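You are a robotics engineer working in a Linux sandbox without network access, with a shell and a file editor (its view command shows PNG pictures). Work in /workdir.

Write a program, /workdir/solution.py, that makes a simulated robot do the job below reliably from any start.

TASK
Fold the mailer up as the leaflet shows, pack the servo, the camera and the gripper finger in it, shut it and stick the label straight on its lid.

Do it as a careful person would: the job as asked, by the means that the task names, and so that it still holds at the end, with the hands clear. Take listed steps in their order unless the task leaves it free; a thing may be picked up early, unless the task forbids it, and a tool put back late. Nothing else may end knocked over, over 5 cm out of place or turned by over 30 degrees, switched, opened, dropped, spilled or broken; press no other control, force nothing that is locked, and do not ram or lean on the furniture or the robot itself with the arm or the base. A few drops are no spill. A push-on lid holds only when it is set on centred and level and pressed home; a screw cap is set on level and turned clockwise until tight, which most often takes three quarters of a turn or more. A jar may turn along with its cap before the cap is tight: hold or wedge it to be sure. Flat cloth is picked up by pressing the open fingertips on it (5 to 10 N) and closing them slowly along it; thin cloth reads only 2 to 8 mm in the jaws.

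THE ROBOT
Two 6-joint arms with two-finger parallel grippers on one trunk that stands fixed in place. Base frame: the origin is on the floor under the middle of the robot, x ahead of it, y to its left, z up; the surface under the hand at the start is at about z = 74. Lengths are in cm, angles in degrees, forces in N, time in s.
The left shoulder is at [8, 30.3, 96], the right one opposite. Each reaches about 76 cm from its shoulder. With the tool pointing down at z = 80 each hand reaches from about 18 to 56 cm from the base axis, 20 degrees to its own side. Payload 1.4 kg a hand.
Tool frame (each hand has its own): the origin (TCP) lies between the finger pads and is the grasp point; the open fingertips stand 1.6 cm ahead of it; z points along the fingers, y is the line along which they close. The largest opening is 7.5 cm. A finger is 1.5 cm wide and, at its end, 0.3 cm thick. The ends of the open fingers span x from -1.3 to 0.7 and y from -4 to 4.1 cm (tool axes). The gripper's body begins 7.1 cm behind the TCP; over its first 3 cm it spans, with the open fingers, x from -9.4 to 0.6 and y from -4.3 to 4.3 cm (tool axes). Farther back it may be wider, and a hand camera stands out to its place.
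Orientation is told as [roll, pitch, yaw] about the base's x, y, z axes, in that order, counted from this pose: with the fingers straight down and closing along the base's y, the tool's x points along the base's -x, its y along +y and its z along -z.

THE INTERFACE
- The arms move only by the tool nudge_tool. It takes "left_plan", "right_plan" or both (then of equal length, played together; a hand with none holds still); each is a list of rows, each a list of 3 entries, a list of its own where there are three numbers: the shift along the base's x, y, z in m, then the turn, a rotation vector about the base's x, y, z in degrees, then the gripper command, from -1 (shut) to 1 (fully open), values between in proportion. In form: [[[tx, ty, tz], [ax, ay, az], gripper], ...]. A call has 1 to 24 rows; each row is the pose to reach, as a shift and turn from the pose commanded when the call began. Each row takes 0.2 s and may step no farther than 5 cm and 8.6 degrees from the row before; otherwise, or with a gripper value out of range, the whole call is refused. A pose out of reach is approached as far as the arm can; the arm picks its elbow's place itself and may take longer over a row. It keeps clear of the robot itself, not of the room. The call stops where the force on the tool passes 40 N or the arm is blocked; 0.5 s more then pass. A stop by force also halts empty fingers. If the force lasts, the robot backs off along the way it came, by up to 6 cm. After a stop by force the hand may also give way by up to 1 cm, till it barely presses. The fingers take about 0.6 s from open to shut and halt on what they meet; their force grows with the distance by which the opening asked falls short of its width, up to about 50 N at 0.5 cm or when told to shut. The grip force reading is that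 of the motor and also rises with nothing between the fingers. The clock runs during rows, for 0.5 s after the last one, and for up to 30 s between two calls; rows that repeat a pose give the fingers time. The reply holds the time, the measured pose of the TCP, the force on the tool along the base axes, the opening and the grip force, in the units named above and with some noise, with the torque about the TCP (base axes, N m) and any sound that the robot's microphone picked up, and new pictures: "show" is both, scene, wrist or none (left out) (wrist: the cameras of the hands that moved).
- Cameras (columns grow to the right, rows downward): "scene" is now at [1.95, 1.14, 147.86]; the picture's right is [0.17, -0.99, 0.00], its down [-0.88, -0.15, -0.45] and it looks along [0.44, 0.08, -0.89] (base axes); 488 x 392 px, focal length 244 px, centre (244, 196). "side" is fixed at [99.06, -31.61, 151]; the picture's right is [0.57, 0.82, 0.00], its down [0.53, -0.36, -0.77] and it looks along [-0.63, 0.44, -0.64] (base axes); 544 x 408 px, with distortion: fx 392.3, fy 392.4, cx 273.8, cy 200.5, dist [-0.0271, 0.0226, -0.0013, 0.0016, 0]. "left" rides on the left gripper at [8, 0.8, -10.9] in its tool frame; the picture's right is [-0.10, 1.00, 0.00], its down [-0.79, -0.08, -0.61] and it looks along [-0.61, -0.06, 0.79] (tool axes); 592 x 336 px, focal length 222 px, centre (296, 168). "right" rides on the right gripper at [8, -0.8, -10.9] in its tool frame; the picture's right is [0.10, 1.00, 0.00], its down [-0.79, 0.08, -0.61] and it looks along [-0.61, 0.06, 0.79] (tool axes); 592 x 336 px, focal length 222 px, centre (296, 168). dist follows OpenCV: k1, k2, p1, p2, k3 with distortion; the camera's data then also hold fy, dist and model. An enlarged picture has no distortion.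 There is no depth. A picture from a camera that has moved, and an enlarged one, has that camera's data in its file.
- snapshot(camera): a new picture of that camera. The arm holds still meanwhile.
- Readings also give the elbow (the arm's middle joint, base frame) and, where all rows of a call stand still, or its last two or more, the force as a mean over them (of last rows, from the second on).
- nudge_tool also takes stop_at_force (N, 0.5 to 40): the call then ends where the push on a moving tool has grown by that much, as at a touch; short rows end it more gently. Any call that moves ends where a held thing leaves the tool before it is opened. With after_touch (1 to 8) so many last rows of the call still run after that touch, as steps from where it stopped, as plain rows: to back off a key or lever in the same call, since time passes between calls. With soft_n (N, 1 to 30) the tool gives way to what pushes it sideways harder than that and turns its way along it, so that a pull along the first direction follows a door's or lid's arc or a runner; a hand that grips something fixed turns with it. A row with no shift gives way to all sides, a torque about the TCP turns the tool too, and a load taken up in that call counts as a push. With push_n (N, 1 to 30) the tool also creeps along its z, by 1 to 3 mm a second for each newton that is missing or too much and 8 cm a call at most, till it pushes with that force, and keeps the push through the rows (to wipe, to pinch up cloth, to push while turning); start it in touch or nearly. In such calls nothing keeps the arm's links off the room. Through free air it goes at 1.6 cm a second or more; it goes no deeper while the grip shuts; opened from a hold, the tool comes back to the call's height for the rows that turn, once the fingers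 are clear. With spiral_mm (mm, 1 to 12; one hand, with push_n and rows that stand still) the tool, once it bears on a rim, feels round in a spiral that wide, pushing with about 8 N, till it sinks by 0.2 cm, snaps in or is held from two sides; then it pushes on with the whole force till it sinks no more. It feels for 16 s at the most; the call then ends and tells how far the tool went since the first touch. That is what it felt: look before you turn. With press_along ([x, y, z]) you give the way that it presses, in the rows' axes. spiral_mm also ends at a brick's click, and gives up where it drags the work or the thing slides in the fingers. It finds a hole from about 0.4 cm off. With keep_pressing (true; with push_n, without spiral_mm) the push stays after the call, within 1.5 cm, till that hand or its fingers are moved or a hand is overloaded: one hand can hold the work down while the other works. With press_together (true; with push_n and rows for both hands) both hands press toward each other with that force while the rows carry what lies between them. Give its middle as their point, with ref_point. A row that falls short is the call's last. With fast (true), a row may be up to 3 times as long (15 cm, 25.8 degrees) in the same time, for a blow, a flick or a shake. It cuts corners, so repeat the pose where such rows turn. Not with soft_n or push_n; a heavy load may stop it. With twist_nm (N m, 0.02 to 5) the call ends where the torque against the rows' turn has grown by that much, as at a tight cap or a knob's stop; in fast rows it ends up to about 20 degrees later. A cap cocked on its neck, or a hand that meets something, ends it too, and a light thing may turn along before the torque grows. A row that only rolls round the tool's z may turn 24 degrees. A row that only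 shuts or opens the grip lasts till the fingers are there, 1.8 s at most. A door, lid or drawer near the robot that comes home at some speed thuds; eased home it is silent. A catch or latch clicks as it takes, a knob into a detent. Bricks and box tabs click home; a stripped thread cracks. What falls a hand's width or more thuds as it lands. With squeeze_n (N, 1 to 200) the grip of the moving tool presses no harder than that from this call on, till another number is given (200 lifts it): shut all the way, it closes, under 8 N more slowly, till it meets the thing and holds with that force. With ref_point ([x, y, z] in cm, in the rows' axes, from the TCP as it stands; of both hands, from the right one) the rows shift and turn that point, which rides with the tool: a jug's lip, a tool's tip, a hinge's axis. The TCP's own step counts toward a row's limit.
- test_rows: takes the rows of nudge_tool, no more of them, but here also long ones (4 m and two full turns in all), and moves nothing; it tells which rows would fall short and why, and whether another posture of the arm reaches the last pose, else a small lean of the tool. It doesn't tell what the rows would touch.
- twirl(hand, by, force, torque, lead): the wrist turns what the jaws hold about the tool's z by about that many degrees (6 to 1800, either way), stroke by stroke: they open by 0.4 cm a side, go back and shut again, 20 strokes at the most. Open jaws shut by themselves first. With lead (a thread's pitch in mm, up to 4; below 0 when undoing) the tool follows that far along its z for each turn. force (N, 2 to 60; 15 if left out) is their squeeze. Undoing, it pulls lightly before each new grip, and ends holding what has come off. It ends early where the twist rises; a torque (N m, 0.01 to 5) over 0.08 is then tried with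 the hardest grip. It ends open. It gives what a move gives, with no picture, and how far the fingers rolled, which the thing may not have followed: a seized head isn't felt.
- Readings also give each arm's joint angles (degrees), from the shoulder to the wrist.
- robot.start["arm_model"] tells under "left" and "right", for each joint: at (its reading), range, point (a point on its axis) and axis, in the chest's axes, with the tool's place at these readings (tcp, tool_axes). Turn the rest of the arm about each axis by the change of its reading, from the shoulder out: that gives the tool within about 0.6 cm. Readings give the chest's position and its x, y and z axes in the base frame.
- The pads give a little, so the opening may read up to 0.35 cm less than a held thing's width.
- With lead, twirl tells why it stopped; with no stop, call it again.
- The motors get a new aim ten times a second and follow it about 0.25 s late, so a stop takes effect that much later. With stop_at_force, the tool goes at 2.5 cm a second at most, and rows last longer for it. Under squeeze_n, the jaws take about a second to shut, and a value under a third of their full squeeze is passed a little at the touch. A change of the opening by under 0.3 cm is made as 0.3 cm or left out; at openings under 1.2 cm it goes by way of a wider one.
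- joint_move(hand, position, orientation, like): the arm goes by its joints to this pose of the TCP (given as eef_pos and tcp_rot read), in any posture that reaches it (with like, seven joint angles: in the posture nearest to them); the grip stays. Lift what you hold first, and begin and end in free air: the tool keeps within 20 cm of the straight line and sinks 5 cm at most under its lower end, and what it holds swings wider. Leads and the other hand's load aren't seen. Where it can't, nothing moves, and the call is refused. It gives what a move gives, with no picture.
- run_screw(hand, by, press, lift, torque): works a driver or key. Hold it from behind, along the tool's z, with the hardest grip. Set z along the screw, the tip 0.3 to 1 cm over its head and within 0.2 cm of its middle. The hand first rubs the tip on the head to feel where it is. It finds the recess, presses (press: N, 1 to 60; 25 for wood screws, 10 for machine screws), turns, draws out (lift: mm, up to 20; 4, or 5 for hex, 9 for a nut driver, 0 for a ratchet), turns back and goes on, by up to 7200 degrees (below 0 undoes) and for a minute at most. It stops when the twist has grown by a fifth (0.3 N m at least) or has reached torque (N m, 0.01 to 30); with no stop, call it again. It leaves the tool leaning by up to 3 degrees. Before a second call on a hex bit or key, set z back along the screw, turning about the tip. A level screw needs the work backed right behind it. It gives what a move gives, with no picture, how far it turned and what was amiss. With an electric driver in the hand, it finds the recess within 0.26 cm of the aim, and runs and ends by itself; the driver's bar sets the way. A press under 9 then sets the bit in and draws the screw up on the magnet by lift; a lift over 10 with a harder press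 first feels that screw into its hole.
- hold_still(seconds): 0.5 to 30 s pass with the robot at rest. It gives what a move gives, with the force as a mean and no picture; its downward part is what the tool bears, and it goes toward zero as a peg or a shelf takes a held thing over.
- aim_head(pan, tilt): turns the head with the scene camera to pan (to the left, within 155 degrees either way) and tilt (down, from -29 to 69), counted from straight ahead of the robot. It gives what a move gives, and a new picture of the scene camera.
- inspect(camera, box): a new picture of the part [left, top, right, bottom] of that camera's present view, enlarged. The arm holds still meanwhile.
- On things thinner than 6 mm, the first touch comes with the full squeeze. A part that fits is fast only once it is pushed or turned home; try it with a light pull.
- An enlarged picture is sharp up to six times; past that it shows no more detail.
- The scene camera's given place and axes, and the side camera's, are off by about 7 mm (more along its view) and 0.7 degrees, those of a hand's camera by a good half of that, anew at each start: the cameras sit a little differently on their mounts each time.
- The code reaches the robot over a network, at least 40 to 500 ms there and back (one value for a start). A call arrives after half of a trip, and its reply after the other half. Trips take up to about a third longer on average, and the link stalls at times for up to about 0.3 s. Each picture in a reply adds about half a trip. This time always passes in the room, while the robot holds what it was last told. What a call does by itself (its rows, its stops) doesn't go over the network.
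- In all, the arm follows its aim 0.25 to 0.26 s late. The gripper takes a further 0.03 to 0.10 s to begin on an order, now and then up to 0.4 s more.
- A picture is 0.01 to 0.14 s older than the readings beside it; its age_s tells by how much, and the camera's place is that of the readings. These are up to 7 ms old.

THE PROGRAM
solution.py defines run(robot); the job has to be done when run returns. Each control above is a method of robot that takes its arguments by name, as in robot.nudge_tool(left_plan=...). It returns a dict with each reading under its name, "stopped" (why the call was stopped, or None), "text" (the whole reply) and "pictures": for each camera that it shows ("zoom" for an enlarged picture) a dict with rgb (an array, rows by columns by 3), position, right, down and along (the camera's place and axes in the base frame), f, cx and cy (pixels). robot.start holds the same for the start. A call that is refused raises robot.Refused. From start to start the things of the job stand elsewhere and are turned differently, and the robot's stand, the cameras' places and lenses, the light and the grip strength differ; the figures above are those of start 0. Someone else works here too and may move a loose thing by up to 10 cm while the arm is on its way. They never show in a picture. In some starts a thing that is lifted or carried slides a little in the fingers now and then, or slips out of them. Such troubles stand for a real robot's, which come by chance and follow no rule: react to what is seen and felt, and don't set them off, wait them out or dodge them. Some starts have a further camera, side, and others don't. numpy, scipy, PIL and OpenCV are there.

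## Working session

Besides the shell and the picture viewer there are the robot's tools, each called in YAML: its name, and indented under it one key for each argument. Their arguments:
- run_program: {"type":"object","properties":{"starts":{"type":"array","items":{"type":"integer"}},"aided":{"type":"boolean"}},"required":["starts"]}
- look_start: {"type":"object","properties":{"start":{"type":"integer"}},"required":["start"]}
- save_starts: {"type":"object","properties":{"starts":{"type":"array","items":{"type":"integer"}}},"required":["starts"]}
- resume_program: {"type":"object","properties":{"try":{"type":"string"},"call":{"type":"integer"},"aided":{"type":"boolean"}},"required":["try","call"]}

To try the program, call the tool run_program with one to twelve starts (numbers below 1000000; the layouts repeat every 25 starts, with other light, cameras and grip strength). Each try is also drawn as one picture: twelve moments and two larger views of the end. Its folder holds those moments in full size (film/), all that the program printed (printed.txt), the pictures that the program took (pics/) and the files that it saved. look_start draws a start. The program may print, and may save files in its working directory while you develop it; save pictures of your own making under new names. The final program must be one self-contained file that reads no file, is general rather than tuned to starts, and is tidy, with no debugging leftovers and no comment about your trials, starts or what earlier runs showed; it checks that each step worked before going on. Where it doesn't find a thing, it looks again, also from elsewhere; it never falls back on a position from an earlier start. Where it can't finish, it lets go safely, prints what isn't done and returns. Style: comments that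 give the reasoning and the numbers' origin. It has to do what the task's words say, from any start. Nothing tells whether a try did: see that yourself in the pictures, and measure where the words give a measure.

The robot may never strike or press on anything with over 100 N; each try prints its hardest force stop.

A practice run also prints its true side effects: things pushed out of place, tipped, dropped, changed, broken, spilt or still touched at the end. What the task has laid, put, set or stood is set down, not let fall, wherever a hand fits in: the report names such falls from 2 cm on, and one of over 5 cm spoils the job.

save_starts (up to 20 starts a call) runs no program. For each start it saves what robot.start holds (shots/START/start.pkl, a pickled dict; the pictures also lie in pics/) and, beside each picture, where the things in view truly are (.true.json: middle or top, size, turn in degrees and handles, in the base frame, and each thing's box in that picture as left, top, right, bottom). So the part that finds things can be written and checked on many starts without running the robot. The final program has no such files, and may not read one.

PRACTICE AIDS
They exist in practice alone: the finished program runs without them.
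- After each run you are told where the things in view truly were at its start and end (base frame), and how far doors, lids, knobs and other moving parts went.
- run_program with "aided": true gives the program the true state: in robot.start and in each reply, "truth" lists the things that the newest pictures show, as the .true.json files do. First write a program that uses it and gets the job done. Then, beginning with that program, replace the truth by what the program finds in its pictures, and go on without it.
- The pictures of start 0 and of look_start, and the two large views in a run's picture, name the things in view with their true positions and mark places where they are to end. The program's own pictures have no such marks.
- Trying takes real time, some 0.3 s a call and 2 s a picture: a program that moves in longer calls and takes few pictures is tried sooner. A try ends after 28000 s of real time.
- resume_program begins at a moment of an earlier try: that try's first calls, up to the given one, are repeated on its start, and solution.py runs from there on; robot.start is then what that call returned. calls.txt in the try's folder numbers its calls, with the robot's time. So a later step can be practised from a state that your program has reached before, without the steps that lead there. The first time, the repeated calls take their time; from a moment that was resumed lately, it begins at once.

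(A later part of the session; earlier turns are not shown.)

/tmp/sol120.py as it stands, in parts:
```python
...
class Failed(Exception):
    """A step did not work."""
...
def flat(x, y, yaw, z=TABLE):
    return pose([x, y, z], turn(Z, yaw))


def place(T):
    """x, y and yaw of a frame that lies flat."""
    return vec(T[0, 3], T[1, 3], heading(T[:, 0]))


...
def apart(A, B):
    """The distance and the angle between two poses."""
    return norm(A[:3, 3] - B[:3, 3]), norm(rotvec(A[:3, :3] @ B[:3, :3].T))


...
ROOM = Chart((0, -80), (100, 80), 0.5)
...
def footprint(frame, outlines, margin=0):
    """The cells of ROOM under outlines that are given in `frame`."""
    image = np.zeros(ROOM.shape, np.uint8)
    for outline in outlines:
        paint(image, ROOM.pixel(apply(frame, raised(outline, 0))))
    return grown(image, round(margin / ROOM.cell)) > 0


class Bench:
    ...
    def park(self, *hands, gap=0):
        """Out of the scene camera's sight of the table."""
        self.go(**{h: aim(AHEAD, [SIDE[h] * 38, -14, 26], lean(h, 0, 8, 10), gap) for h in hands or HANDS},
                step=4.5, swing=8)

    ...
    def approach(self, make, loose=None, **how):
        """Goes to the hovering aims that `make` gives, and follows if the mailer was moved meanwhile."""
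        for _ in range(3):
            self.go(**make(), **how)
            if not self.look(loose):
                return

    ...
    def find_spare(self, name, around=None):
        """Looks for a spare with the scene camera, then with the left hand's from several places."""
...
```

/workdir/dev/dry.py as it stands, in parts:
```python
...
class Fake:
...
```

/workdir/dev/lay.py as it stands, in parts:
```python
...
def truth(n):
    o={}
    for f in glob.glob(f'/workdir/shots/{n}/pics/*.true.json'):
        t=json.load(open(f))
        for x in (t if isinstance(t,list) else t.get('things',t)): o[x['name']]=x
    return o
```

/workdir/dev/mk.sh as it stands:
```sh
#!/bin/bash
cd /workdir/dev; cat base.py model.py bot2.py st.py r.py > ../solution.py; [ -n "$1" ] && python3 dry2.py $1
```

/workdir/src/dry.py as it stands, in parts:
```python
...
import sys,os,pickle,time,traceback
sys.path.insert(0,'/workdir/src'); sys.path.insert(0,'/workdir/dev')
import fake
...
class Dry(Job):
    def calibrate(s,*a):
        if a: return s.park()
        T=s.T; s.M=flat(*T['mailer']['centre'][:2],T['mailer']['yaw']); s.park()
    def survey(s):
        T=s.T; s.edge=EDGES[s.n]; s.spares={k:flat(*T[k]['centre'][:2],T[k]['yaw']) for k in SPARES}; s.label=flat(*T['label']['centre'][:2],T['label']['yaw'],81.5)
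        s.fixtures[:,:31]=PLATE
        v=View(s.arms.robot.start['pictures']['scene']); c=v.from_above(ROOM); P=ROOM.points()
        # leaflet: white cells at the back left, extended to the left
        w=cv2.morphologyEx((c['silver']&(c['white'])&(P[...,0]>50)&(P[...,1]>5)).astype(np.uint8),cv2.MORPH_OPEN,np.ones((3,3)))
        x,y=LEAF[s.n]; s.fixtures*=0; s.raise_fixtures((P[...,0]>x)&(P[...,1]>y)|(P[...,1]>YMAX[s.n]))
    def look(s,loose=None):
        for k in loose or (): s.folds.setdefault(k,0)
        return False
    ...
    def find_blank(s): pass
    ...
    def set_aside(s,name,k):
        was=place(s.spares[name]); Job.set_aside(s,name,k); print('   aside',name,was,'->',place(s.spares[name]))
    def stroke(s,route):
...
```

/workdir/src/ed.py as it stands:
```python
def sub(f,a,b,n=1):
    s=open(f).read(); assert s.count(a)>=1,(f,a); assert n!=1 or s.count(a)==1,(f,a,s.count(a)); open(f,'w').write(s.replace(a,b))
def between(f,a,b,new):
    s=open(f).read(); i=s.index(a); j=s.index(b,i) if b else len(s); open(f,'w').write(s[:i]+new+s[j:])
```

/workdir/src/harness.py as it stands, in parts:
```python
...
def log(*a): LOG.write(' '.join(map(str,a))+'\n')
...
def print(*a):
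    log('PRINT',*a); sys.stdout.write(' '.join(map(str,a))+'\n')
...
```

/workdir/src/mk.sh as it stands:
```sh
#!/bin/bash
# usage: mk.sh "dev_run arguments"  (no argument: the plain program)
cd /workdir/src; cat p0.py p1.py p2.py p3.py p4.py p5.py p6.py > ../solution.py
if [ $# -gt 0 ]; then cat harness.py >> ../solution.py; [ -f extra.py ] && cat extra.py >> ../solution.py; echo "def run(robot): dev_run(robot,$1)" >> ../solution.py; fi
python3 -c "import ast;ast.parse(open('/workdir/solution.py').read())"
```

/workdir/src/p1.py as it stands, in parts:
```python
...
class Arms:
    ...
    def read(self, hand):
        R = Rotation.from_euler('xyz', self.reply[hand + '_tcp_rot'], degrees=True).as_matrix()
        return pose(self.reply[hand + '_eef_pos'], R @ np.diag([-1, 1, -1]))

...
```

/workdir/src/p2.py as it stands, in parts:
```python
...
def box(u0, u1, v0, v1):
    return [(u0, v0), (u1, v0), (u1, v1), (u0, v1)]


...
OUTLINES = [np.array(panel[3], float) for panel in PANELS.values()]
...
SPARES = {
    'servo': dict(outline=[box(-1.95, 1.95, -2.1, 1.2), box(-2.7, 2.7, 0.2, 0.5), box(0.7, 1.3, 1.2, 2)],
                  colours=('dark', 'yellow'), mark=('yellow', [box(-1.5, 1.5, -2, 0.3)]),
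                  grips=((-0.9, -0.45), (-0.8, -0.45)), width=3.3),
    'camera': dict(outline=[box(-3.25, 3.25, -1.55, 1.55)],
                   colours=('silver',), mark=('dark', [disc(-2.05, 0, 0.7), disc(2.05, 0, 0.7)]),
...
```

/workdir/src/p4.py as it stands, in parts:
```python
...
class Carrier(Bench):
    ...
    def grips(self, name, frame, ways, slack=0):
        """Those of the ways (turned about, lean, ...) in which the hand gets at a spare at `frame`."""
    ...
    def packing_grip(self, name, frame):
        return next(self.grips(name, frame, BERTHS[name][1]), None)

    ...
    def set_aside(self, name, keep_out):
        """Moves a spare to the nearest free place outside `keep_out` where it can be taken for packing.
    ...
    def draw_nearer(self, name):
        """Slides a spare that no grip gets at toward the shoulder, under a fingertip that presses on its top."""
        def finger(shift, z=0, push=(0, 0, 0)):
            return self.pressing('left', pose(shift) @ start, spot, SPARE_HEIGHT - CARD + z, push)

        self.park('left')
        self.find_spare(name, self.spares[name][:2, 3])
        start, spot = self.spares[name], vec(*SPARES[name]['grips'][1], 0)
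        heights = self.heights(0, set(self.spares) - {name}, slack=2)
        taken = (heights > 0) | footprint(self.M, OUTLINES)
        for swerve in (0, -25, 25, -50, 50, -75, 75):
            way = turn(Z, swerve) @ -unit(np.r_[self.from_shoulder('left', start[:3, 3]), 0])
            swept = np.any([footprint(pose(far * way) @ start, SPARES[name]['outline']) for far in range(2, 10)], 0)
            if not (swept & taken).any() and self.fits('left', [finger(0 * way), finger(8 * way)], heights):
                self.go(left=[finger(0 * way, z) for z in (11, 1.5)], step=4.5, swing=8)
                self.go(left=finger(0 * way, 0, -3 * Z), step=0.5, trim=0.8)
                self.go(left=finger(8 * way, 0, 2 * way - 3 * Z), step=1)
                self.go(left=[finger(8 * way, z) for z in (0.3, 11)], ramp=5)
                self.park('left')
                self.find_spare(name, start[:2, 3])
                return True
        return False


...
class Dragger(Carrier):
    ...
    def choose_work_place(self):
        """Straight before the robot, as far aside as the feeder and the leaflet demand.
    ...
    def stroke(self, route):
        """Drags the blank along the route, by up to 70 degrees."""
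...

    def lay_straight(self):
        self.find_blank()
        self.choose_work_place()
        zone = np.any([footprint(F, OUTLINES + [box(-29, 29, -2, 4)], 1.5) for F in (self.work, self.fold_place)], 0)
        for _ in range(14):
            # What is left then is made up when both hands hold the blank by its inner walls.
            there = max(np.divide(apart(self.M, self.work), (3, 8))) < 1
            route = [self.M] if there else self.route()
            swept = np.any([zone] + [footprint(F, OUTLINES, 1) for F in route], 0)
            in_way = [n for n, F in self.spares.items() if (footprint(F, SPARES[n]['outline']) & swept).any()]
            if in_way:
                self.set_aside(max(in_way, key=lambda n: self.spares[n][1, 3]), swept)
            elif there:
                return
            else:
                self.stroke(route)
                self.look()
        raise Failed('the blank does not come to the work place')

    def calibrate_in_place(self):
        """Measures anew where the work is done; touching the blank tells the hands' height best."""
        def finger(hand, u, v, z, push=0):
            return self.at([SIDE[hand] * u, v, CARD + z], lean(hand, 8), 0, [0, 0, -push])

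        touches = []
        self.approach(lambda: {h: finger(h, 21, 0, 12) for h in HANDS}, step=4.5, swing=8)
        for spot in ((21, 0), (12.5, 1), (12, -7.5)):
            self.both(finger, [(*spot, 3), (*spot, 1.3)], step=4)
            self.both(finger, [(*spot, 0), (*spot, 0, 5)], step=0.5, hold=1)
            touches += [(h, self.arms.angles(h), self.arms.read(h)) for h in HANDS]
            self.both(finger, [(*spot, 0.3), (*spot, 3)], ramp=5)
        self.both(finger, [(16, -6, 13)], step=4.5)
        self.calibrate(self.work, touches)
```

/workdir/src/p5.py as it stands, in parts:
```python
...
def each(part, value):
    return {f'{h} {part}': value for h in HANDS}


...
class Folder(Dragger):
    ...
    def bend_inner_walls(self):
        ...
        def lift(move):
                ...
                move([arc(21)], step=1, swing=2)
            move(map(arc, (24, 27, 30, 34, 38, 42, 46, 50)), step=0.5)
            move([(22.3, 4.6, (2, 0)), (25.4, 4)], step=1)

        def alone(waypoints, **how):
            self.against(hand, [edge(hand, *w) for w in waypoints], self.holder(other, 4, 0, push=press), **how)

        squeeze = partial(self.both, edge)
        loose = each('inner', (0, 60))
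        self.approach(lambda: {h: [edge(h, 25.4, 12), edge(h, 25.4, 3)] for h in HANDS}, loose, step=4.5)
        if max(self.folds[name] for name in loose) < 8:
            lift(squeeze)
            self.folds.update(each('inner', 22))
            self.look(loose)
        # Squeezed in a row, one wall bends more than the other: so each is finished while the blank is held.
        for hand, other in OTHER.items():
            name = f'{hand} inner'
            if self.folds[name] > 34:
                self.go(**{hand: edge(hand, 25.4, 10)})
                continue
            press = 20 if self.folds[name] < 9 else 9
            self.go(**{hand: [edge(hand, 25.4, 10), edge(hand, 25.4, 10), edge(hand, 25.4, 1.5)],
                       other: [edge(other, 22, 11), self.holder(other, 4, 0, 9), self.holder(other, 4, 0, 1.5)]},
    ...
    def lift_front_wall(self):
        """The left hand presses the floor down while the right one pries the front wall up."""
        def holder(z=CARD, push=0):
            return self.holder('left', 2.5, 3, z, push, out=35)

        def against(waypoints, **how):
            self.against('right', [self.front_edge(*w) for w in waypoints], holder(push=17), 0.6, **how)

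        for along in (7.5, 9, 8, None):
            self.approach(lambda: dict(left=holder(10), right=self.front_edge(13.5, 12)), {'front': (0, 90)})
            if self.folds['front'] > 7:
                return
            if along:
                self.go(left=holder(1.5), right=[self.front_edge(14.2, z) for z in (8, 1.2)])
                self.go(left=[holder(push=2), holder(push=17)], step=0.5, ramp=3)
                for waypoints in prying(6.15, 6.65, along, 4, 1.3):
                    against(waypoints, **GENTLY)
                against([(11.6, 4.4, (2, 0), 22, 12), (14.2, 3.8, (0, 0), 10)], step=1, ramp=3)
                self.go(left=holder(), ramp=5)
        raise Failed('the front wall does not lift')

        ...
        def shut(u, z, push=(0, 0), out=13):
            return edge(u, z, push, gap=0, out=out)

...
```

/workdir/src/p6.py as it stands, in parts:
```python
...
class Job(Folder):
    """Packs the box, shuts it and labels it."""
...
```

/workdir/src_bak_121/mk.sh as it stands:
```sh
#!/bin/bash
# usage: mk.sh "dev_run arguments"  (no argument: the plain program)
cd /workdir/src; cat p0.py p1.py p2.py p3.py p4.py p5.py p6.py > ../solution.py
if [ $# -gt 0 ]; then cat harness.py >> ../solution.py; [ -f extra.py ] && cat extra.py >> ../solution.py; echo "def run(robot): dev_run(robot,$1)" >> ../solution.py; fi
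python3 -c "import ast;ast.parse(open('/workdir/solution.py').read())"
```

```bash
cd /workdir/src; cat > /tmp/e2.py <<'E'
import sys; sys.path.insert(0,'/workdir/src')
from ed import sub, between
sub('p4.py', '''        taken = (heights > 0) | footprint(self.M, OUTLINES)
        for swerve''', '''        taken = (heights > 0) | footprint(self.M, OUTLINES)
        taken[:, :int(max(self.edge + 3, 26) / ROOM.cell)] = True
        for swerve''')
between('p4.py', '''    def lay_straight(self):''', '''    def calibrate_in_place''', '''    def drag_to_work(self):
        """Clears the blank's way of spares, and drags it stroke by stroke."""
        zone = np.any([footprint(F, OUTLINES + [box(-29, 29, -2, 4)], 1.5) for F in (self.work, self.fold_place)], 0)
        movable = set(SPARES)
        for _ in range(18):
            # What is left then is made up when both hands hold the blank by its inner walls.
            there = max(np.divide(apart(self.M, self.work), (3, 8))) < 1
            route = [self.M] if there else self.route()
            swept = np.any([zone] + [footprint(F, OUTLINES, 1) for F in route], 0)
            in_way = [n for n in movable if (footprint(self.spares[n], SPARES[n]['outline']) & swept).any()]
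            if in_way:
                name = max(in_way, key=lambda n: self.spares[n][1, 3])
                if not self.set_aside(name, swept):
                    # The blank pushes it along, and may leave room for it after the stroke.
                    movable.remove(name)
            elif there:
                return
            else:
                self.stroke(route)
                self.look()
                movable = set(SPARES)
        raise Failed('the blank does not come to the work place')

    def lay_straight(self):
        self.find_blank()
        self.choose_work_place()
        self.drag_to_work()

    def keep_at_work(self):
        """Drags the blank back if it has got away from the work place."""
        if max(np.divide(apart(self.M, self.work), (4, 10))) > 1:
            self.park()
            self.look()
            self.drag_to_work()

''')
sub('p5.py', '''        loose = each('inner', (0, 60))
        self.approach(''', '''        loose = each('inner', (0, 60))
        self.keep_at_work()
        self.approach(''')
sub('p5.py', '''            lift(squeeze)
            self.folds.update''', '''            lift(squeeze)
            # A wall's edge may stand between the fingers, so they rise before they shut.
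            squeeze([(26, 5), (26, 10)])
            self.folds.update''')
sub('p5.py', '''        for along in (7.5, 9, 8, None):
            self.approach(''', '''        for along in (7.5, 9, 8, None):
            if self.folds.get('front', 0) < 50:
                self.keep_at_work()
            self.approach(''')
E
python3 /tmp/e2.py; sed -i "s/was=place(s.spares\[name\]); Job.set_aside(s,name,k); print('   aside',name,was,'->',place(s.spares\[name\]))/was=place(s.spares[name]); r=Job.set_aside(s,name,k); print('   aside',name,was,'->',place(s.spares[name]),r); return r/" dry.py; cd /workdir; ./mk.sh "tries=3,until=11"; cd src; time python3 dry.py "[21]" -q -u 5
```

```text
#### layout 21
   take camera (0, 20)
   aside camera [44.2 28.8 86. ] -> [43. 30.  0.] True
   take gripper finger (0, 20)
   aside gripper finger [34.3 21.2 70. ] -> [37. 36.  0.] True
   stroke [ 53.3  -4.4 141. ] -> [  42.2   -7.9 -151.9]
   stroke [  42.2   -7.9 -151.9] -> [ 40.  -4. -90.]
   ok 78 152 work [ 40.  -4. -90.] tests 20 
bash: ./mk.sh: No such file or directory

real	0m8.252s
user	0m8.150s
sys	0m0.163s
```

```bash
cd /workdir/src; ./mk.sh "tries=3,until=11"; cat extra.py 2>/dev/null | head -20; cat > /tmp/d1.py <<'E'
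import sys
sys.argv=['dry.py','[]','-q']
exec(open('/workdir/src/dry.py').read())
R=fake.Fake(21); R.watch=watch; R.check=True; R.what='x'; J=Dry(R); J.T=truth(21); J.n=21
call=J.arms.call
def c(name,**k):
    r=call(name,**k); J.arms.heard+='click'
    if getattr(J,'cur',None) and r.get('left_finger_gap',1)<0.1: J.arms.reply=dict(r,left_finger_gap=3)
    return r
J.arms.call=c
J.calibrate(); J.survey()
J.M=flat(42.5,-0.1,-124); J.spares.update({'servo':flat(57.4,22,85),'camera':flat(47.2,33.9,0),'gripper finger':flat(37.1,38.1,0)})
J.choose_work_place(); print(place(J.work))
t=time.time(); print(J.draw_nearer('servo'),time.time()-t)
J.M=J.work; print(J.draw_nearer('servo')); print(J.packing_grip('servo',J.spares['servo']))
for x in (55,53,51,50):
    F=flat(x,22+(57.4-x)*.17,85); J.spares['servo']=F
    print(x,J.packing_grip('servo',F),list(J.grips('servo',F,[(a,n) for n in (20,8,-5,33,-17,-27,41) for a in (0,180)])))
J.spares['servo']=flat(57.4,22,85); J.M=flat(42.5,-0.1,-124)
t=time.time()
try: J.drag_to_work()
except Failed as e: print(e)
print(time.time()-t)
E
python3 /tmp/d1.py
```

```text
[ 40.  -4. -90.]
True 0.41962504386901855
True
None
55 (0, 22, -1.2) [(0, 20), (180, 20), (0, 8), (180, 8), (0, -5), (180, -5), (180, 33), (0, -17), (0, -27), (180, 41)]
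53 (0, 22, -1.2) [(0, 20), (180, 20), (0, 8), (180, 8), (0, -5), (180, -5), (0, 33), (180, 33), (0, -17), (180, -17), (180, -27), (180, 41)]
51 (0, 22, -1.2) [(0, 20), (180, 20), (0, 8), (180, 8), (0, -5), (180, -5), (0, 33), (180, 33), (0, -17), (180, -17), (180, -27), (0, 41), (180, 41)]
50 (0, 22, -1.2) [(0, 20), (180, 20), (0, 8), (180, 8), (0, -5), (180, -5), (0, 33), (180, 33), (0, -17), (180, -17), (180, -27), (0, 41), (180, 41)]
   aside servo [57.4 22.  85. ] -> [57.4 22.  85. ] True
   aside servo [57.4 22.  85. ] -> [57.4 22.  85. ] True
   aside servo [57.4 22.  85. ] -> [57.4 22.  85. ] True
   aside servo [57.4 22.  85. ] -> [57.4 22.  85. ] True
   aside servo [57.4 22.  85. ] -> [57.4 22.  85. ] True
   aside servo [57.4 22.  85. ] -> [57.4 22.  85. ] True
   aside servo [57.4 22.  85. ] -> [57.4 22.  85. ] True
   aside servo [57.4 22.  85. ] -> [57.4 22.  85. ] True
   aside servo [57.4 22.  85. ] -> [57.4 22.  85. ] True
   aside servo [57.4 22.  85. ] -> [57.4 22.  85. ] True
   aside servo [57.4 22.  85. ] -> [57.4 22.  85. ] True
   aside servo [57.4 22.  85. ] -> [57.4 22.  85. ] True
   aside servo [57.4 22.  85. ] -> [57.4 22.  85. ] True
   aside servo [57.4 22.  85. ] -> [57.4 22.  85. ] True
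   aside servo [57.4 22.  85. ] -> [57.4 22.  85. ] True
   aside servo [57.4 22.  85. ] -> [57.4 22.  85. ] True
   aside servo [57.4 22.  85. ] -> [57.4 22.  85. ] True
   aside servo [57.4 22.  85. ] -> [57.4 22.  85. ] True
the blank does not come to the work place
25.854907035827637
```

```bash
cd /workdir/src; python3 - <<'E'
from ed import sub
sub('p4.py','for far in range(2, 10)], 0)','for far in range(2, 8)], 0)')
s=open('p4.py').read().replace('finger(8 * way','finger(6 * way'); open('p4.py','w').write(s)
sub('p4.py','''                self.find_spare(name, start[:2, 3])
                return True
''','''                self.find_spare(name, start[:2, 3])
                return apart(start, self.spares[name])[0] > 2
''')
E
cat > extra.py <<'E'
_HERE=os.getcwd()
if _HERE.endswith('371'):
    _sv=Job.survey
    def sv(self):
        _sv(self)
        for n in SPARES: log('DRAW',n,self.draw_nearer(n))
    Job.survey=sv
if _HERE.endswith('372'):
    _bi=Job.bend_inner_walls
    def bi(self):
        _bi(self)
        W=self.work; x,y,yaw=place(W); self.work=flat(x+2,y-7,yaw-10); log('DISPLACE'); self.keep_at_work(); self.work=W; log('DISPLACED')
    Job.bend_inner_walls=bi
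_dr=dev_run
def dev_run(robot,**k):
    if _HERE.endswith('371'): k['until']=4
    if _HERE.endswith('372'): k['until']=5
    _dr(robot,**k)
E
./mk.sh "tries=3,until=11"
```

```text
(no output)
```

run_program:
  starts: [366,374,364,371,372]
  aided: true

```text
start 366: the program ran to its end; ended at 743 s after 466 calls; force stops 0; side effects: none; picture: runs/122_start366/film.png
truly, at the start (base frame, cm): mailer middle [47.6, -10.9, 74.1], turned -113.0 degrees; servo middle [41.4, 41.0, 74.9], turned 12.0 degrees; mailer inside top [48.0, -11.1, 74.3], turned -113.0 degrees; camera middle [39.4, 15.8, 74.9], turned 131.0 degrees; gripper finger middle [53.7, 34.1, 74.9], turned -50.0 degrees; label middle [56.3, -36.9, 81.5], turned -120.0 degrees; mailer left front ear middle [43.6, 4.0, 74.1], turned to -0.0 degrees (shut 90.0, open 0.0); mailer right inner wall middle [39.7, -30.0, 74.1], turned to 0.0 degrees (shut 90.0, open 0.0); mailer right wall top middle [41.1, -26.6, 74.1], turned to 0.0 degrees (shut 90.0, open 0.0); mailer front wall middle [38.8, -7.3, 74.1], turned to 0.0 degrees (shut 90.0, open 0.0); mailer right outer wall middle [42.5, -23.1, 74.1], turned to 0.0 degrees (shut 90.0, open 0.0); mailer right front ear middle [34.2, -18.6, 74.1], turned to -0.0 degrees (shut 90.0, open 0.0); mailer left wall top middle [54.1, 4.8, 74.1], turned to 0.0 degrees (shut 90.0, open 0.0); mailer left inner wall middle [55.6, 8.2, 74.1], turned to 0.0 degrees (shut 90.0, open 0.0); mailer left outer wall middle [52.7, 1.3, 74.1], turned to 0.0 degrees (shut 90.0, open 0.0); mailer right back ear middle [51.6, -25.8, 74.1], turned to 0.0 degrees (shut 90.0, open 0.0)
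truly, at the end (base frame, cm): mailer middle [42.8, 1.3, 74.1], turned -89.0 degrees; servo middle [41.4, 41.0, 74.9], turned 12.0 degrees; mailer inside top [43.2, 1.3, 74.3], turned -89.0 degrees; camera middle [35.9, 34.1, 74.9], turned -149.0 degrees; gripper finger middle [53.7, 34.1, 74.9], turned -50.0 degrees; label middle [56.3, -36.9, 81.5], turned -120.0 degrees; mailer right wall top middle [43.0, -8.2, 80.9], turned to 90.5 degrees (shut 90.0, open 0.0); mailer left wall top middle [42.5, 10.8, 81.0], turned to 80.6 degrees (shut 90.0, open 0.0); mailer left front ear middle [39.1, 10.7, 77.5], turned to 89.6 degrees (shut 90.0, open 0.0); mailer right front ear middle [39.6, -8.3, 77.5], turned to 89.5 degrees (shut 90.0, open 0.0); mailer left inner wall middle [42.5, 10.4, 77.7], turned to 98.8 degrees (shut 90.0, open 0.0); mailer right inner wall middle [43.0, -7.8, 77.6], turned to 88.9 degrees (shut 90.0, open 0.0); mailer right outer wall middle [43.0, -8.5, 77.6], turned to 89.6 degrees (shut 90.0, open 0.0); mailer left outer wall middle [42.5, 11.2, 77.6], turned to 89.7 degrees (shut 90.0, open 0.0); mailer right lid wing middle [49.5, -9.8, 87.0], turned to -0.7 degrees (shut 90.0, open 0.0); mailer left lid wing middle [48.9, 12.7, 87.0], turned to 0.0 degrees (shut 90.0, open 0.0)
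truly, parts that move: mailer left front ear turns from 90 (shut) to 0 (open) degrees: -0 at the start, -35 to 172 on the way, 89.6 at the end; mailer right inner wall turns from 90 (shut) to 0 (open) degrees: 0 at the start, 0 to 134.3 on the way, 88.9 at the end; mailer right wall top turns from 90 (shut) to 0 (open) degrees: 0 at the start, -2.1 to 91.7 on the way, 90.5 at the end; mailer front wall turns from 90 (shut) to 0 (open) degrees: 0 at the start, 0 to 149.5 on the way, 88.1 at the end; mailer right outer wall turns from 90 (shut) to 0 (open) degrees: 0 at the start, -0.1 to 90.4 on the way, 89.6 at the end; mailer right front ear turns from 90 (shut) to 0 (open) degrees: -0 at the start, -35 to 172 on the way, 89.5 at the end; mailer left wall top turns from 90 (shut) to 0 (open) degrees: 0 at the start, -1.8 to 82 on the way, 80.6 at the end; mailer left inner wall turns from 90 (shut) to 0 (open) degrees: 0 at the start, 0 to 140.4 on the way, 98.8 at the end

start 374: the program ran to its end; ended at 608 s after 431 calls; force stops 1, the hardest at 43 N; side effects: none; picture: runs/122_start374/film.png
truly, at the start (base frame, cm): mailer middle [39.1, -2.2, 74.1], turned -78.0 degrees; servo middle [55.0, 25.8, 74.9], turned 162.0 degrees; mailer inside top [39.5, -2.1, 74.3], turned -78.0 degrees; camera middle [33.8, 30.9, 74.9], turned 19.0 degrees; gripper finger middle [60.8, 35.9, 74.9], turned 12.0 degrees; label middle [53.6, -38.6, 81.5], turned -93.0 degrees; mailer front wall middle [29.8, -4.2, 74.1], turned to 0.0 degrees (shut 90.0, open 0.0); mailer left front ear middle [27.3, 7.8, 74.1], turned to -0.0 degrees (shut 90.0, open 0.0); mailer right front ear middle [32.5, -16.1, 74.1], turned to -0.0 degrees (shut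 90.0, open 0.0); mailer left outer wall middle [36.3, 10.8, 74.1], turned to 0.0 degrees (shut 90.0, open 0.0); mailer right outer wall middle [41.9, -15.1, 74.1], turned to 0.0 degrees (shut 90.0, open 0.0); mailer left wall top middle [35.5, 14.4, 74.1], turned to 0.0 degrees (shut 90.0, open 0.0); mailer right wall top middle [42.7, -18.8, 74.1], turned to 0.0 degrees (shut 90.0, open 0.0); mailer back wall middle [48.5, -0.1, 74.1], turned to -0.0 degrees (shut 90.0, open 0.0); mailer left inner wall middle [34.7, 18.0, 74.1], turned to 0.0 degrees (shut 90.0, open 0.0); mailer right inner wall middle [43.5, -22.3, 74.1], turned to 0.0 degrees (shut 90.0, open 0.0)
truly, at the end (base frame, cm): mailer middle [41.9, 0.3, 74.1], turned -90.0 degrees; servo middle [55.0, 25.8, 74.9], turned 162.0 degrees; mailer inside top [42.3, 0.3, 74.3], turned -90.0 degrees; camera middle [33.8, 30.9, 74.9], turned 19.0 degrees; gripper finger middle [60.8, 35.9, 74.9], turned 12.0 degrees; label middle [53.6, -38.6, 81.5], turned -93.0 degrees; mailer right wall top middle [41.8, -9.2, 81.0], turned to 89.9 degrees (shut 90.0, open 0.0); mailer left wall top middle [41.9, 9.8, 81.0], turned to 89.7 degrees (shut 90.0, open 0.0); mailer right front ear middle [38.4, -9.2, 77.5], turned to 89.5 degrees (shut 90.0, open 0.0); mailer left front ear middle [38.5, 9.9, 77.5], turned to 89.5 degrees (shut 90.0, open 0.0); mailer right inner wall middle [41.8, -8.8, 77.6], turned to 89.5 degrees (shut 90.0, open 0.0); mailer right outer wall middle [41.8, -9.5, 77.6], turned to 89.6 degrees (shut 90.0, open 0.0); mailer left inner wall middle [41.9, 9.5, 77.6], turned to 89.7 degrees (shut 90.0, open 0.0); mailer left outer wall middle [41.9, 10.2, 77.6], turned to 89.6 degrees (shut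 90.0, open 0.0); mailer right lid wing middle [48.3, -10.9, 87.0], turned to -1.2 degrees (shut 90.0, open 0.0); mailer left lid wing middle [48.3, 11.5, 87.0], turned to -0.0 degrees (shut 90.0, open 0.0)
truly, parts that move: mailer front wall turns from 90 (shut) to 0 (open) degrees: 0 at the start, 0 to 154.6 on the way, 88.5 at the end; mailer left front ear turns from 90 (shut) to 0 (open) degrees: -0 at the start, -52.5 to 172 on the way, 89.5 at the end; mailer right front ear turns from 90 (shut) to 0 (open) degrees: -0 at the start, -52.5 to 172 on the way, 89.5 at the end; mailer left outer wall turns from 90 (shut) to 0 (open) degrees: 0 at the start, -0.1 to 90.4 on the way, 89.6 at the end; mailer right outer wall turns from 90 (shut) to 0 (open) degrees: 0 at the start, -0.1 to 90.4 on the way, 89.6 at the end; mailer left wall top turns from 90 (shut) to 0 (open) degrees: 0 at the start, -1.9 to 90.8 on the way, 89.7 at the end; mailer right wall top turns from 90 (shut) to 0 (open) degrees: 0 at the start, -1.7 to 91.1 on the way, 89.9 at the end; mailer back wall turns from 90 (shut) to 0 (open) degrees: -0 at the start, -0 to 91.7 on the way, 89.2 at the end
Trouble with the left wall: the left wall's tabs did not click home.

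start 364: the program ran to its end; ended at 596 s after 467 calls; force stops 0; side effects: none; picture: runs/122_start364/film.png
truly, at the start (base frame, cm): mailer middle [36.4, 0.5, 74.1], turned -78.0 degrees; servo middle [47.9, 34.4, 74.9], turned 139.0 degrees; mailer inside top [36.8, 0.6, 74.3], turned -78.0 degrees; camera middle [28.0, 34.9, 74.9], turned 90.0 degrees; gripper finger middle [36.7, 31.0, 74.9], turned 34.0 degrees; label middle [60.9, -36.9, 81.5], turned -127.0 degrees; mailer front wall middle [27.1, -1.5, 74.1], turned to 0.0 degrees (shut 90.0, open 0.0); mailer right front ear middle [29.8, -13.5, 74.1], turned to -0.0 degrees (shut 90.0, open 0.0); mailer left inner wall middle [31.9, 20.7, 74.1], turned to 0.0 degrees (shut 90.0, open 0.0); mailer right outer wall middle [39.3, -12.4, 74.1], turned to 0.0 degrees (shut 90.0, open 0.0); mailer left wall top middle [32.7, 17.1, 74.1], turned to 0.0 degrees (shut 90.0, open 0.0); mailer left front ear middle [24.6, 10.4, 74.1], turned to -0.0 degrees (shut 90.0, open 0.0); mailer right wall top middle [40.1, -16.1, 74.1], turned to 0.0 degrees (shut 90.0, open 0.0); mailer left back ear middle [42.9, 14.5, 74.1], turned to 0.0 degrees (shut 90.0, open 0.0); mailer left outer wall middle [33.5, 13.4, 74.1], turned to 0.0 degrees (shut 90.0, open 0.0); mailer back wall middle [45.7, 2.6, 74.1], turned to -0.0 degrees (shut 90.0, open 0.0)
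truly, at the end (base frame, cm): mailer middle [42.9, 0.8, 74.1], turned -89.0 degrees; servo middle [47.9, 34.4, 74.9], turned 139.0 degrees; mailer inside top [43.3, 0.8, 74.3], turned -89.0 degrees; camera middle [28.0, 34.9, 74.9], turned 90.0 degrees; gripper finger middle [37.2, 34.2, 74.9], turned 0.0 degrees; label middle [60.9, -36.9, 81.5], turned -127.0 degrees; mailer left wall top middle [42.7, 10.4, 81.0], turned to 89.8 degrees (shut 90.0, open 0.0); mailer right wall top middle [43.0, -8.7, 81.0], turned to 90.2 degrees (shut 90.0, open 0.0); mailer left front ear middle [39.3, 10.3, 77.5], turned to 89.5 degrees (shut 90.0, open 0.0); mailer right front ear middle [39.6, -8.7, 77.5], turned to 89.5 degrees (shut 90.0, open 0.0); mailer left inner wall middle [42.7, 10.0, 77.6], turned to 89.6 degrees (shut 90.0, open 0.0); mailer left outer wall middle [42.7, 10.7, 77.6], turned to 89.6 degrees (shut 90.0, open 0.0); mailer right inner wall middle [43.0, -8.3, 77.6], turned to 89.2 degrees (shut 90.0, open 0.0); mailer right outer wall middle [43.0, -9.0, 77.6], turned to 89.6 degrees (shut 90.0, open 0.0); mailer right lid wing middle [49.4, -10.3, 87.0], turned to -1.2 degrees (shut 90.0, open 0.0); mailer left lid wing middle [49.0, 12.2, 87.0], turned to 0.1 degrees (shut 90.0, open 0.0)
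truly, parts that move: mailer front wall turns from 90 (shut) to 0 (open) degrees: 0 at the start, 0 to 152.3 on the way, 88.1 at the end; mailer right front ear turns from 90 (shut) to 0 (open) degrees: -0 at the start, -45 to 172 on the way, 89.5 at the end; mailer left inner wall turns from 90 (shut) to 0 (open) degrees: 0 at the start, 0 to 138.7 on the way, 89.6 at the end; mailer right outer wall turns from 90 (shut) to 0 (open) degrees: 0 at the start, -0.1 to 90.4 on the way, 89.6 at the end; mailer left wall top turns from 90 (shut) to 0 (open) degrees: 0 at the start, -2 to 91 on the way, 89.8 at the end; mailer left front ear turns from 90 (shut) to 0 (open) degrees: -0 at the start, -45 to 172 on the way, 89.5 at the end; mailer right wall top turns from 90 (shut) to 0 (open) degrees: 0 at the start, -1.7 to 91.4 on the way, 90.2 at the end; mailer left back ear turns from 90 (shut) to 0 (open) degrees: 0 at the start, 0 to 172 on the way, 89.5 at the end
Trouble with the right wall: the right wall's tabs did not click home.

start 371: the program ran to its end; ended at 296 s after 168 calls; force stops 0; side effects: none; picture: runs/122_start371/film.png
truly, at the start (base frame, cm): mailer middle [53.3, -4.4, 74.1], turned 141.0 degrees; servo middle [58.1, 19.0, 74.9], turned 118.0 degrees; mailer inside top [53.0, -4.7, 74.3], turned 141.0 degrees; camera middle [44.2, 28.8, 74.9], turned 86.0 degrees; gripper finger middle [34.3, 21.2, 74.9], turned 70.0 degrees; label middle [40.0, -48.2, 81.5], turned -77.0 degrees; mailer right lid wing middle [32.6, -12.2, 74.1], turned to 0.0 degrees (shut 90.0, open 0.0); mailer right back ear middle [37.8, -4.1, 74.1], turned to 0.0 degrees (shut 90.0, open 0.0); mailer right inner wall middle [37.2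, 8.5, 74.1], turned to 0.0 degrees (shut 90.0, open 0.0); mailer lid middle [41.4, -19.2, 74.1], turned to -0.0 degrees (shut 90.0, open 0.0); mailer right wall top middle [40.1, 6.2, 74.1], turned to 0.0 degrees (shut 90.0, open 0.0); mailer tuck flap middle [35.8, -26.2, 74.1], turned to -0.0 degrees (shut 90.0, open 0.0); mailer back wall middle [47.3, -11.9, 74.1], turned to -0.0 degrees (shut 90.0, open 0.0); mailer right outer wall middle [43.0, 3.9, 74.1], turned to 0.0 degrees (shut 90.0, open 0.0); mailer right front ear middle [49.6, 10.6, 74.1], turned to -0.0 degrees (shut 90.0, open 0.0); mailer left lid wing middle [50.1, -26.3, 74.1], turned to 0.0 degrees (shut 90.0, open 0.0)
truly, at the end (base frame, cm): mailer middle [40.1, -1.2, 74.1], turned -91.0 degrees; servo middle [52.1, 28.0, 74.9], turned -179.0 degrees; mailer inside top [40.5, -1.2, 74.3], turned -91.0 degrees; camera middle [41.2, 31.9, 74.9], turned -1.0 degrees; gripper finger middle [29.4, 25.4, 74.9], turned 75.0 degrees; label middle [40.0, -48.2, 81.5], turned -77.0 degrees; mailer right inner wall middle [39.6, -21.0, 76.4], turned to 39.0 degrees (shut 90.0, open 0.0); mailer right wall top middle [39.7, -18.2, 74.2], turned to 1.3 degrees (shut 90.0, open 0.0); mailer left outer wall middle [40.4, 12.1, 74.2], turned to 0.5 degrees (shut 90.0, open 0.0); mailer front wall middle [30.6, -0.9, 74.2], turned to 0.1 degrees (shut 90.0, open 0.0); mailer back wall middle [49.7, -1.4, 74.2], turned to 0.0 degrees (shut 90.0, open 0.0); mailer left front ear middle [31.0, 11.3, 74.2], turned to 0.0 degrees (shut 90.0, open 0.0); mailer left wall top middle [40.5, 15.8, 74.2], turned to 1.2 degrees (shut 90.0, open 0.0); mailer right outer wall middle [39.8, -14.4, 74.2], turned to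 0.6 degrees (shut 90.0, open 0.0); mailer left back ear middle [49.8, 10.8, 74.2], turned to 0.3 degrees (shut 90.0, open 0.0); mailer left inner wall middle [40.6, 18.6, 76.4], turned to 39.5 degrees (shut 90.0, open 0.0)
truly, parts that move: mailer right lid wing turns from 90 (shut) to 0 (open) degrees: 0 at the start, 0 to 0.2 on the way, 0.2 at the end; mailer right back ear turns from 90 (shut) to 0 (open) degrees: 0 at the start, 0 to 0.2 on the way, 0.1 at the end; mailer right inner wall turns from 90 (shut) to 0 (open) degrees: 0 at the start, 0 to 80 on the way, 39 at the end; mailer lid turns from 90 (shut) to 0 (open) degrees: -0 at the start, -0 to -0 on the way, 0 at the end; mailer right wall top turns from 90 (shut) to 0 (open) degrees: 0 at the start, -0.1 to 10.6 on the way, 1.3 at the end; mailer tuck flap turns from 90 (shut) to 0 (open) degrees: -0 at the start, -0 to 0.3 on the way, 0.3 at the end; mailer back wall turns from 90 (shut) to 0 (open) degrees: -0 at the start, -0 to -0 on the way, 0 at the end; mailer right outer wall turns from 90 (shut) to 0 (open) degrees: 0 at the start, -0.1 to 2.8 on the way, 0.6 at the end

start 372: the program ran to its end; ended at 323 s after 182 calls; force stops 0; side effects: none; picture: runs/122_start372/film.png
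truly, at the start (base frame, cm): mailer middle [44.3, 1.7, 74.1], turned 39.0 degrees; servo middle [52.9, 26.8, 74.9], turned 112.0 degrees; mailer inside top [44.0, 2.0, 74.3], turned 39.0 degrees; camera middle [35.6, 40.4, 74.9], turned 45.0 degrees; gripper finger middle [51.3, 42.6, 74.9], turned 87.0 degrees; label middle [48.4, -27.1, 81.5], turned -126.0 degrees; mailer right lid wing middle [41.0, 23.5, 74.1], turned to 0.0 degrees (shut 90.0, open 0.0); mailer tuck flap middle [26.6, 23.3, 74.1], turned to -0.0 degrees (shut 90.0, open 0.0); mailer lid middle [32.3, 16.3, 74.1], turned to -0.0 degrees (shut 90.0, open 0.0); mailer right back ear middle [47.8, 16.7, 74.1], turned to 0.0 degrees (shut 90.0, open 0.0); mailer back wall middle [38.2, 9.1, 74.1], turned to -0.0 degrees (shut 90.0, open 0.0); label feeder middle [51.9, -29.7, 77.7], turned -126.0 degrees; mailer left lid wing middle [23.5, 9.2, 74.1], turned to 0.0 degrees (shut 90.0, open 0.0); mailer left back ear middle [28.8, 1.2, 74.1], turned to 0.0 degrees (shut 90.0, open 0.0); mailer right outer wall middle [54.5, 10.0, 74.1], turned to 0.0 degrees (shut 90.0, open 0.0); mailer right wall top middle [57.4, 12.4, 74.1], turned to 0.0 degrees (shut 90.0, open 0.0)
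truly, at the end (base frame, cm): mailer middle [42.9, 8.8, 74.1], turned -90.0 degrees; servo middle [56.1, 32.1, 74.9], turned -179.0 degrees; mailer inside top [43.3, 8.8, 74.3], turned -90.0 degrees; camera middle [37.2, 44.1, 74.9], turned 0.0 degrees; gripper finger middle [51.3, 42.6, 74.9], turned 87.0 degrees; label middle [48.4, -27.1, 81.5], turned -126.0 degrees; mailer right front ear middle [35.1, -3.2, 77.2], turned to -25.0 degrees (shut 90.0, open 0.0); mailer front wall middle [36.3, 8.8, 77.5], turned to 82.2 degrees (shut 90.0, open 0.0); mailer back wall middle [52.5, 8.8, 74.2], turned to 0.0 degrees (shut 90.0, open 0.0); mailer left outer wall middle [42.9, 22.0, 74.2], turned to 0.0 degrees (shut 90.0, open 0.0); mailer left back ear middle [52.3, 21.0, 74.2], turned to 0.1 degrees (shut 90.0, open 0.0); mailer left front ear middle [35.2, 20.8, 77.2], turned to -25.0 degrees (shut 90.0, open 0.0); mailer left wall top middle [42.9, 25.8, 74.2], turned to 0.4 degrees (shut 90.0, open 0.0); mailer right outer wall middle [42.9, -4.5, 74.2], turned to 0.0 degrees (shut 90.0, open 0.0); mailer left inner wall middle [42.9, 28.7, 76.3], turned to 39.4 degrees (shut 90.0, open 0.0); mailer right wall top middle [42.9, -8.2, 74.2], turned to 0.2 degrees (shut 90.0, open 0.0)
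truly, parts that move: mailer right lid wing turns from 90 (shut) to 0 (open) degrees: 0 at the start, 0 to 0.3 on the way, 0.3 at the end; mailer tuck flap turns from 90 (shut) to 0 (open) degrees: -0 at the start, -0 to 0.2 on the way, 0 at the end; mailer lid turns from 90 (shut) to 0 (open) degrees: -0 at the start, -0 to -0 on the way, -0 at the end; mailer right back ear turns from 90 (shut) to 0 (open) degrees: 0 at the start, 0 to 0.3 on the way, 0.3 at the end; mailer back wall turns from 90 (shut) to 0 (open) degrees: -0 at the start, -0 to -0 on the way, 0 at the end; mailer left lid wing turns from 90 (shut) to 0 (open) degrees: 0 at the start, 0 to 0.3 on the way, 0.3 at the end; mailer left back ear turns from 90 (shut) to 0 (open) degrees: 0 at the start, 0 to 0.2 on the way, 0.1 at the end; mailer right outer wall turns from 90 (shut) to 0 (open) degrees: 0 at the start, -0.1 to 0.2 on the way, 0 at the end
```

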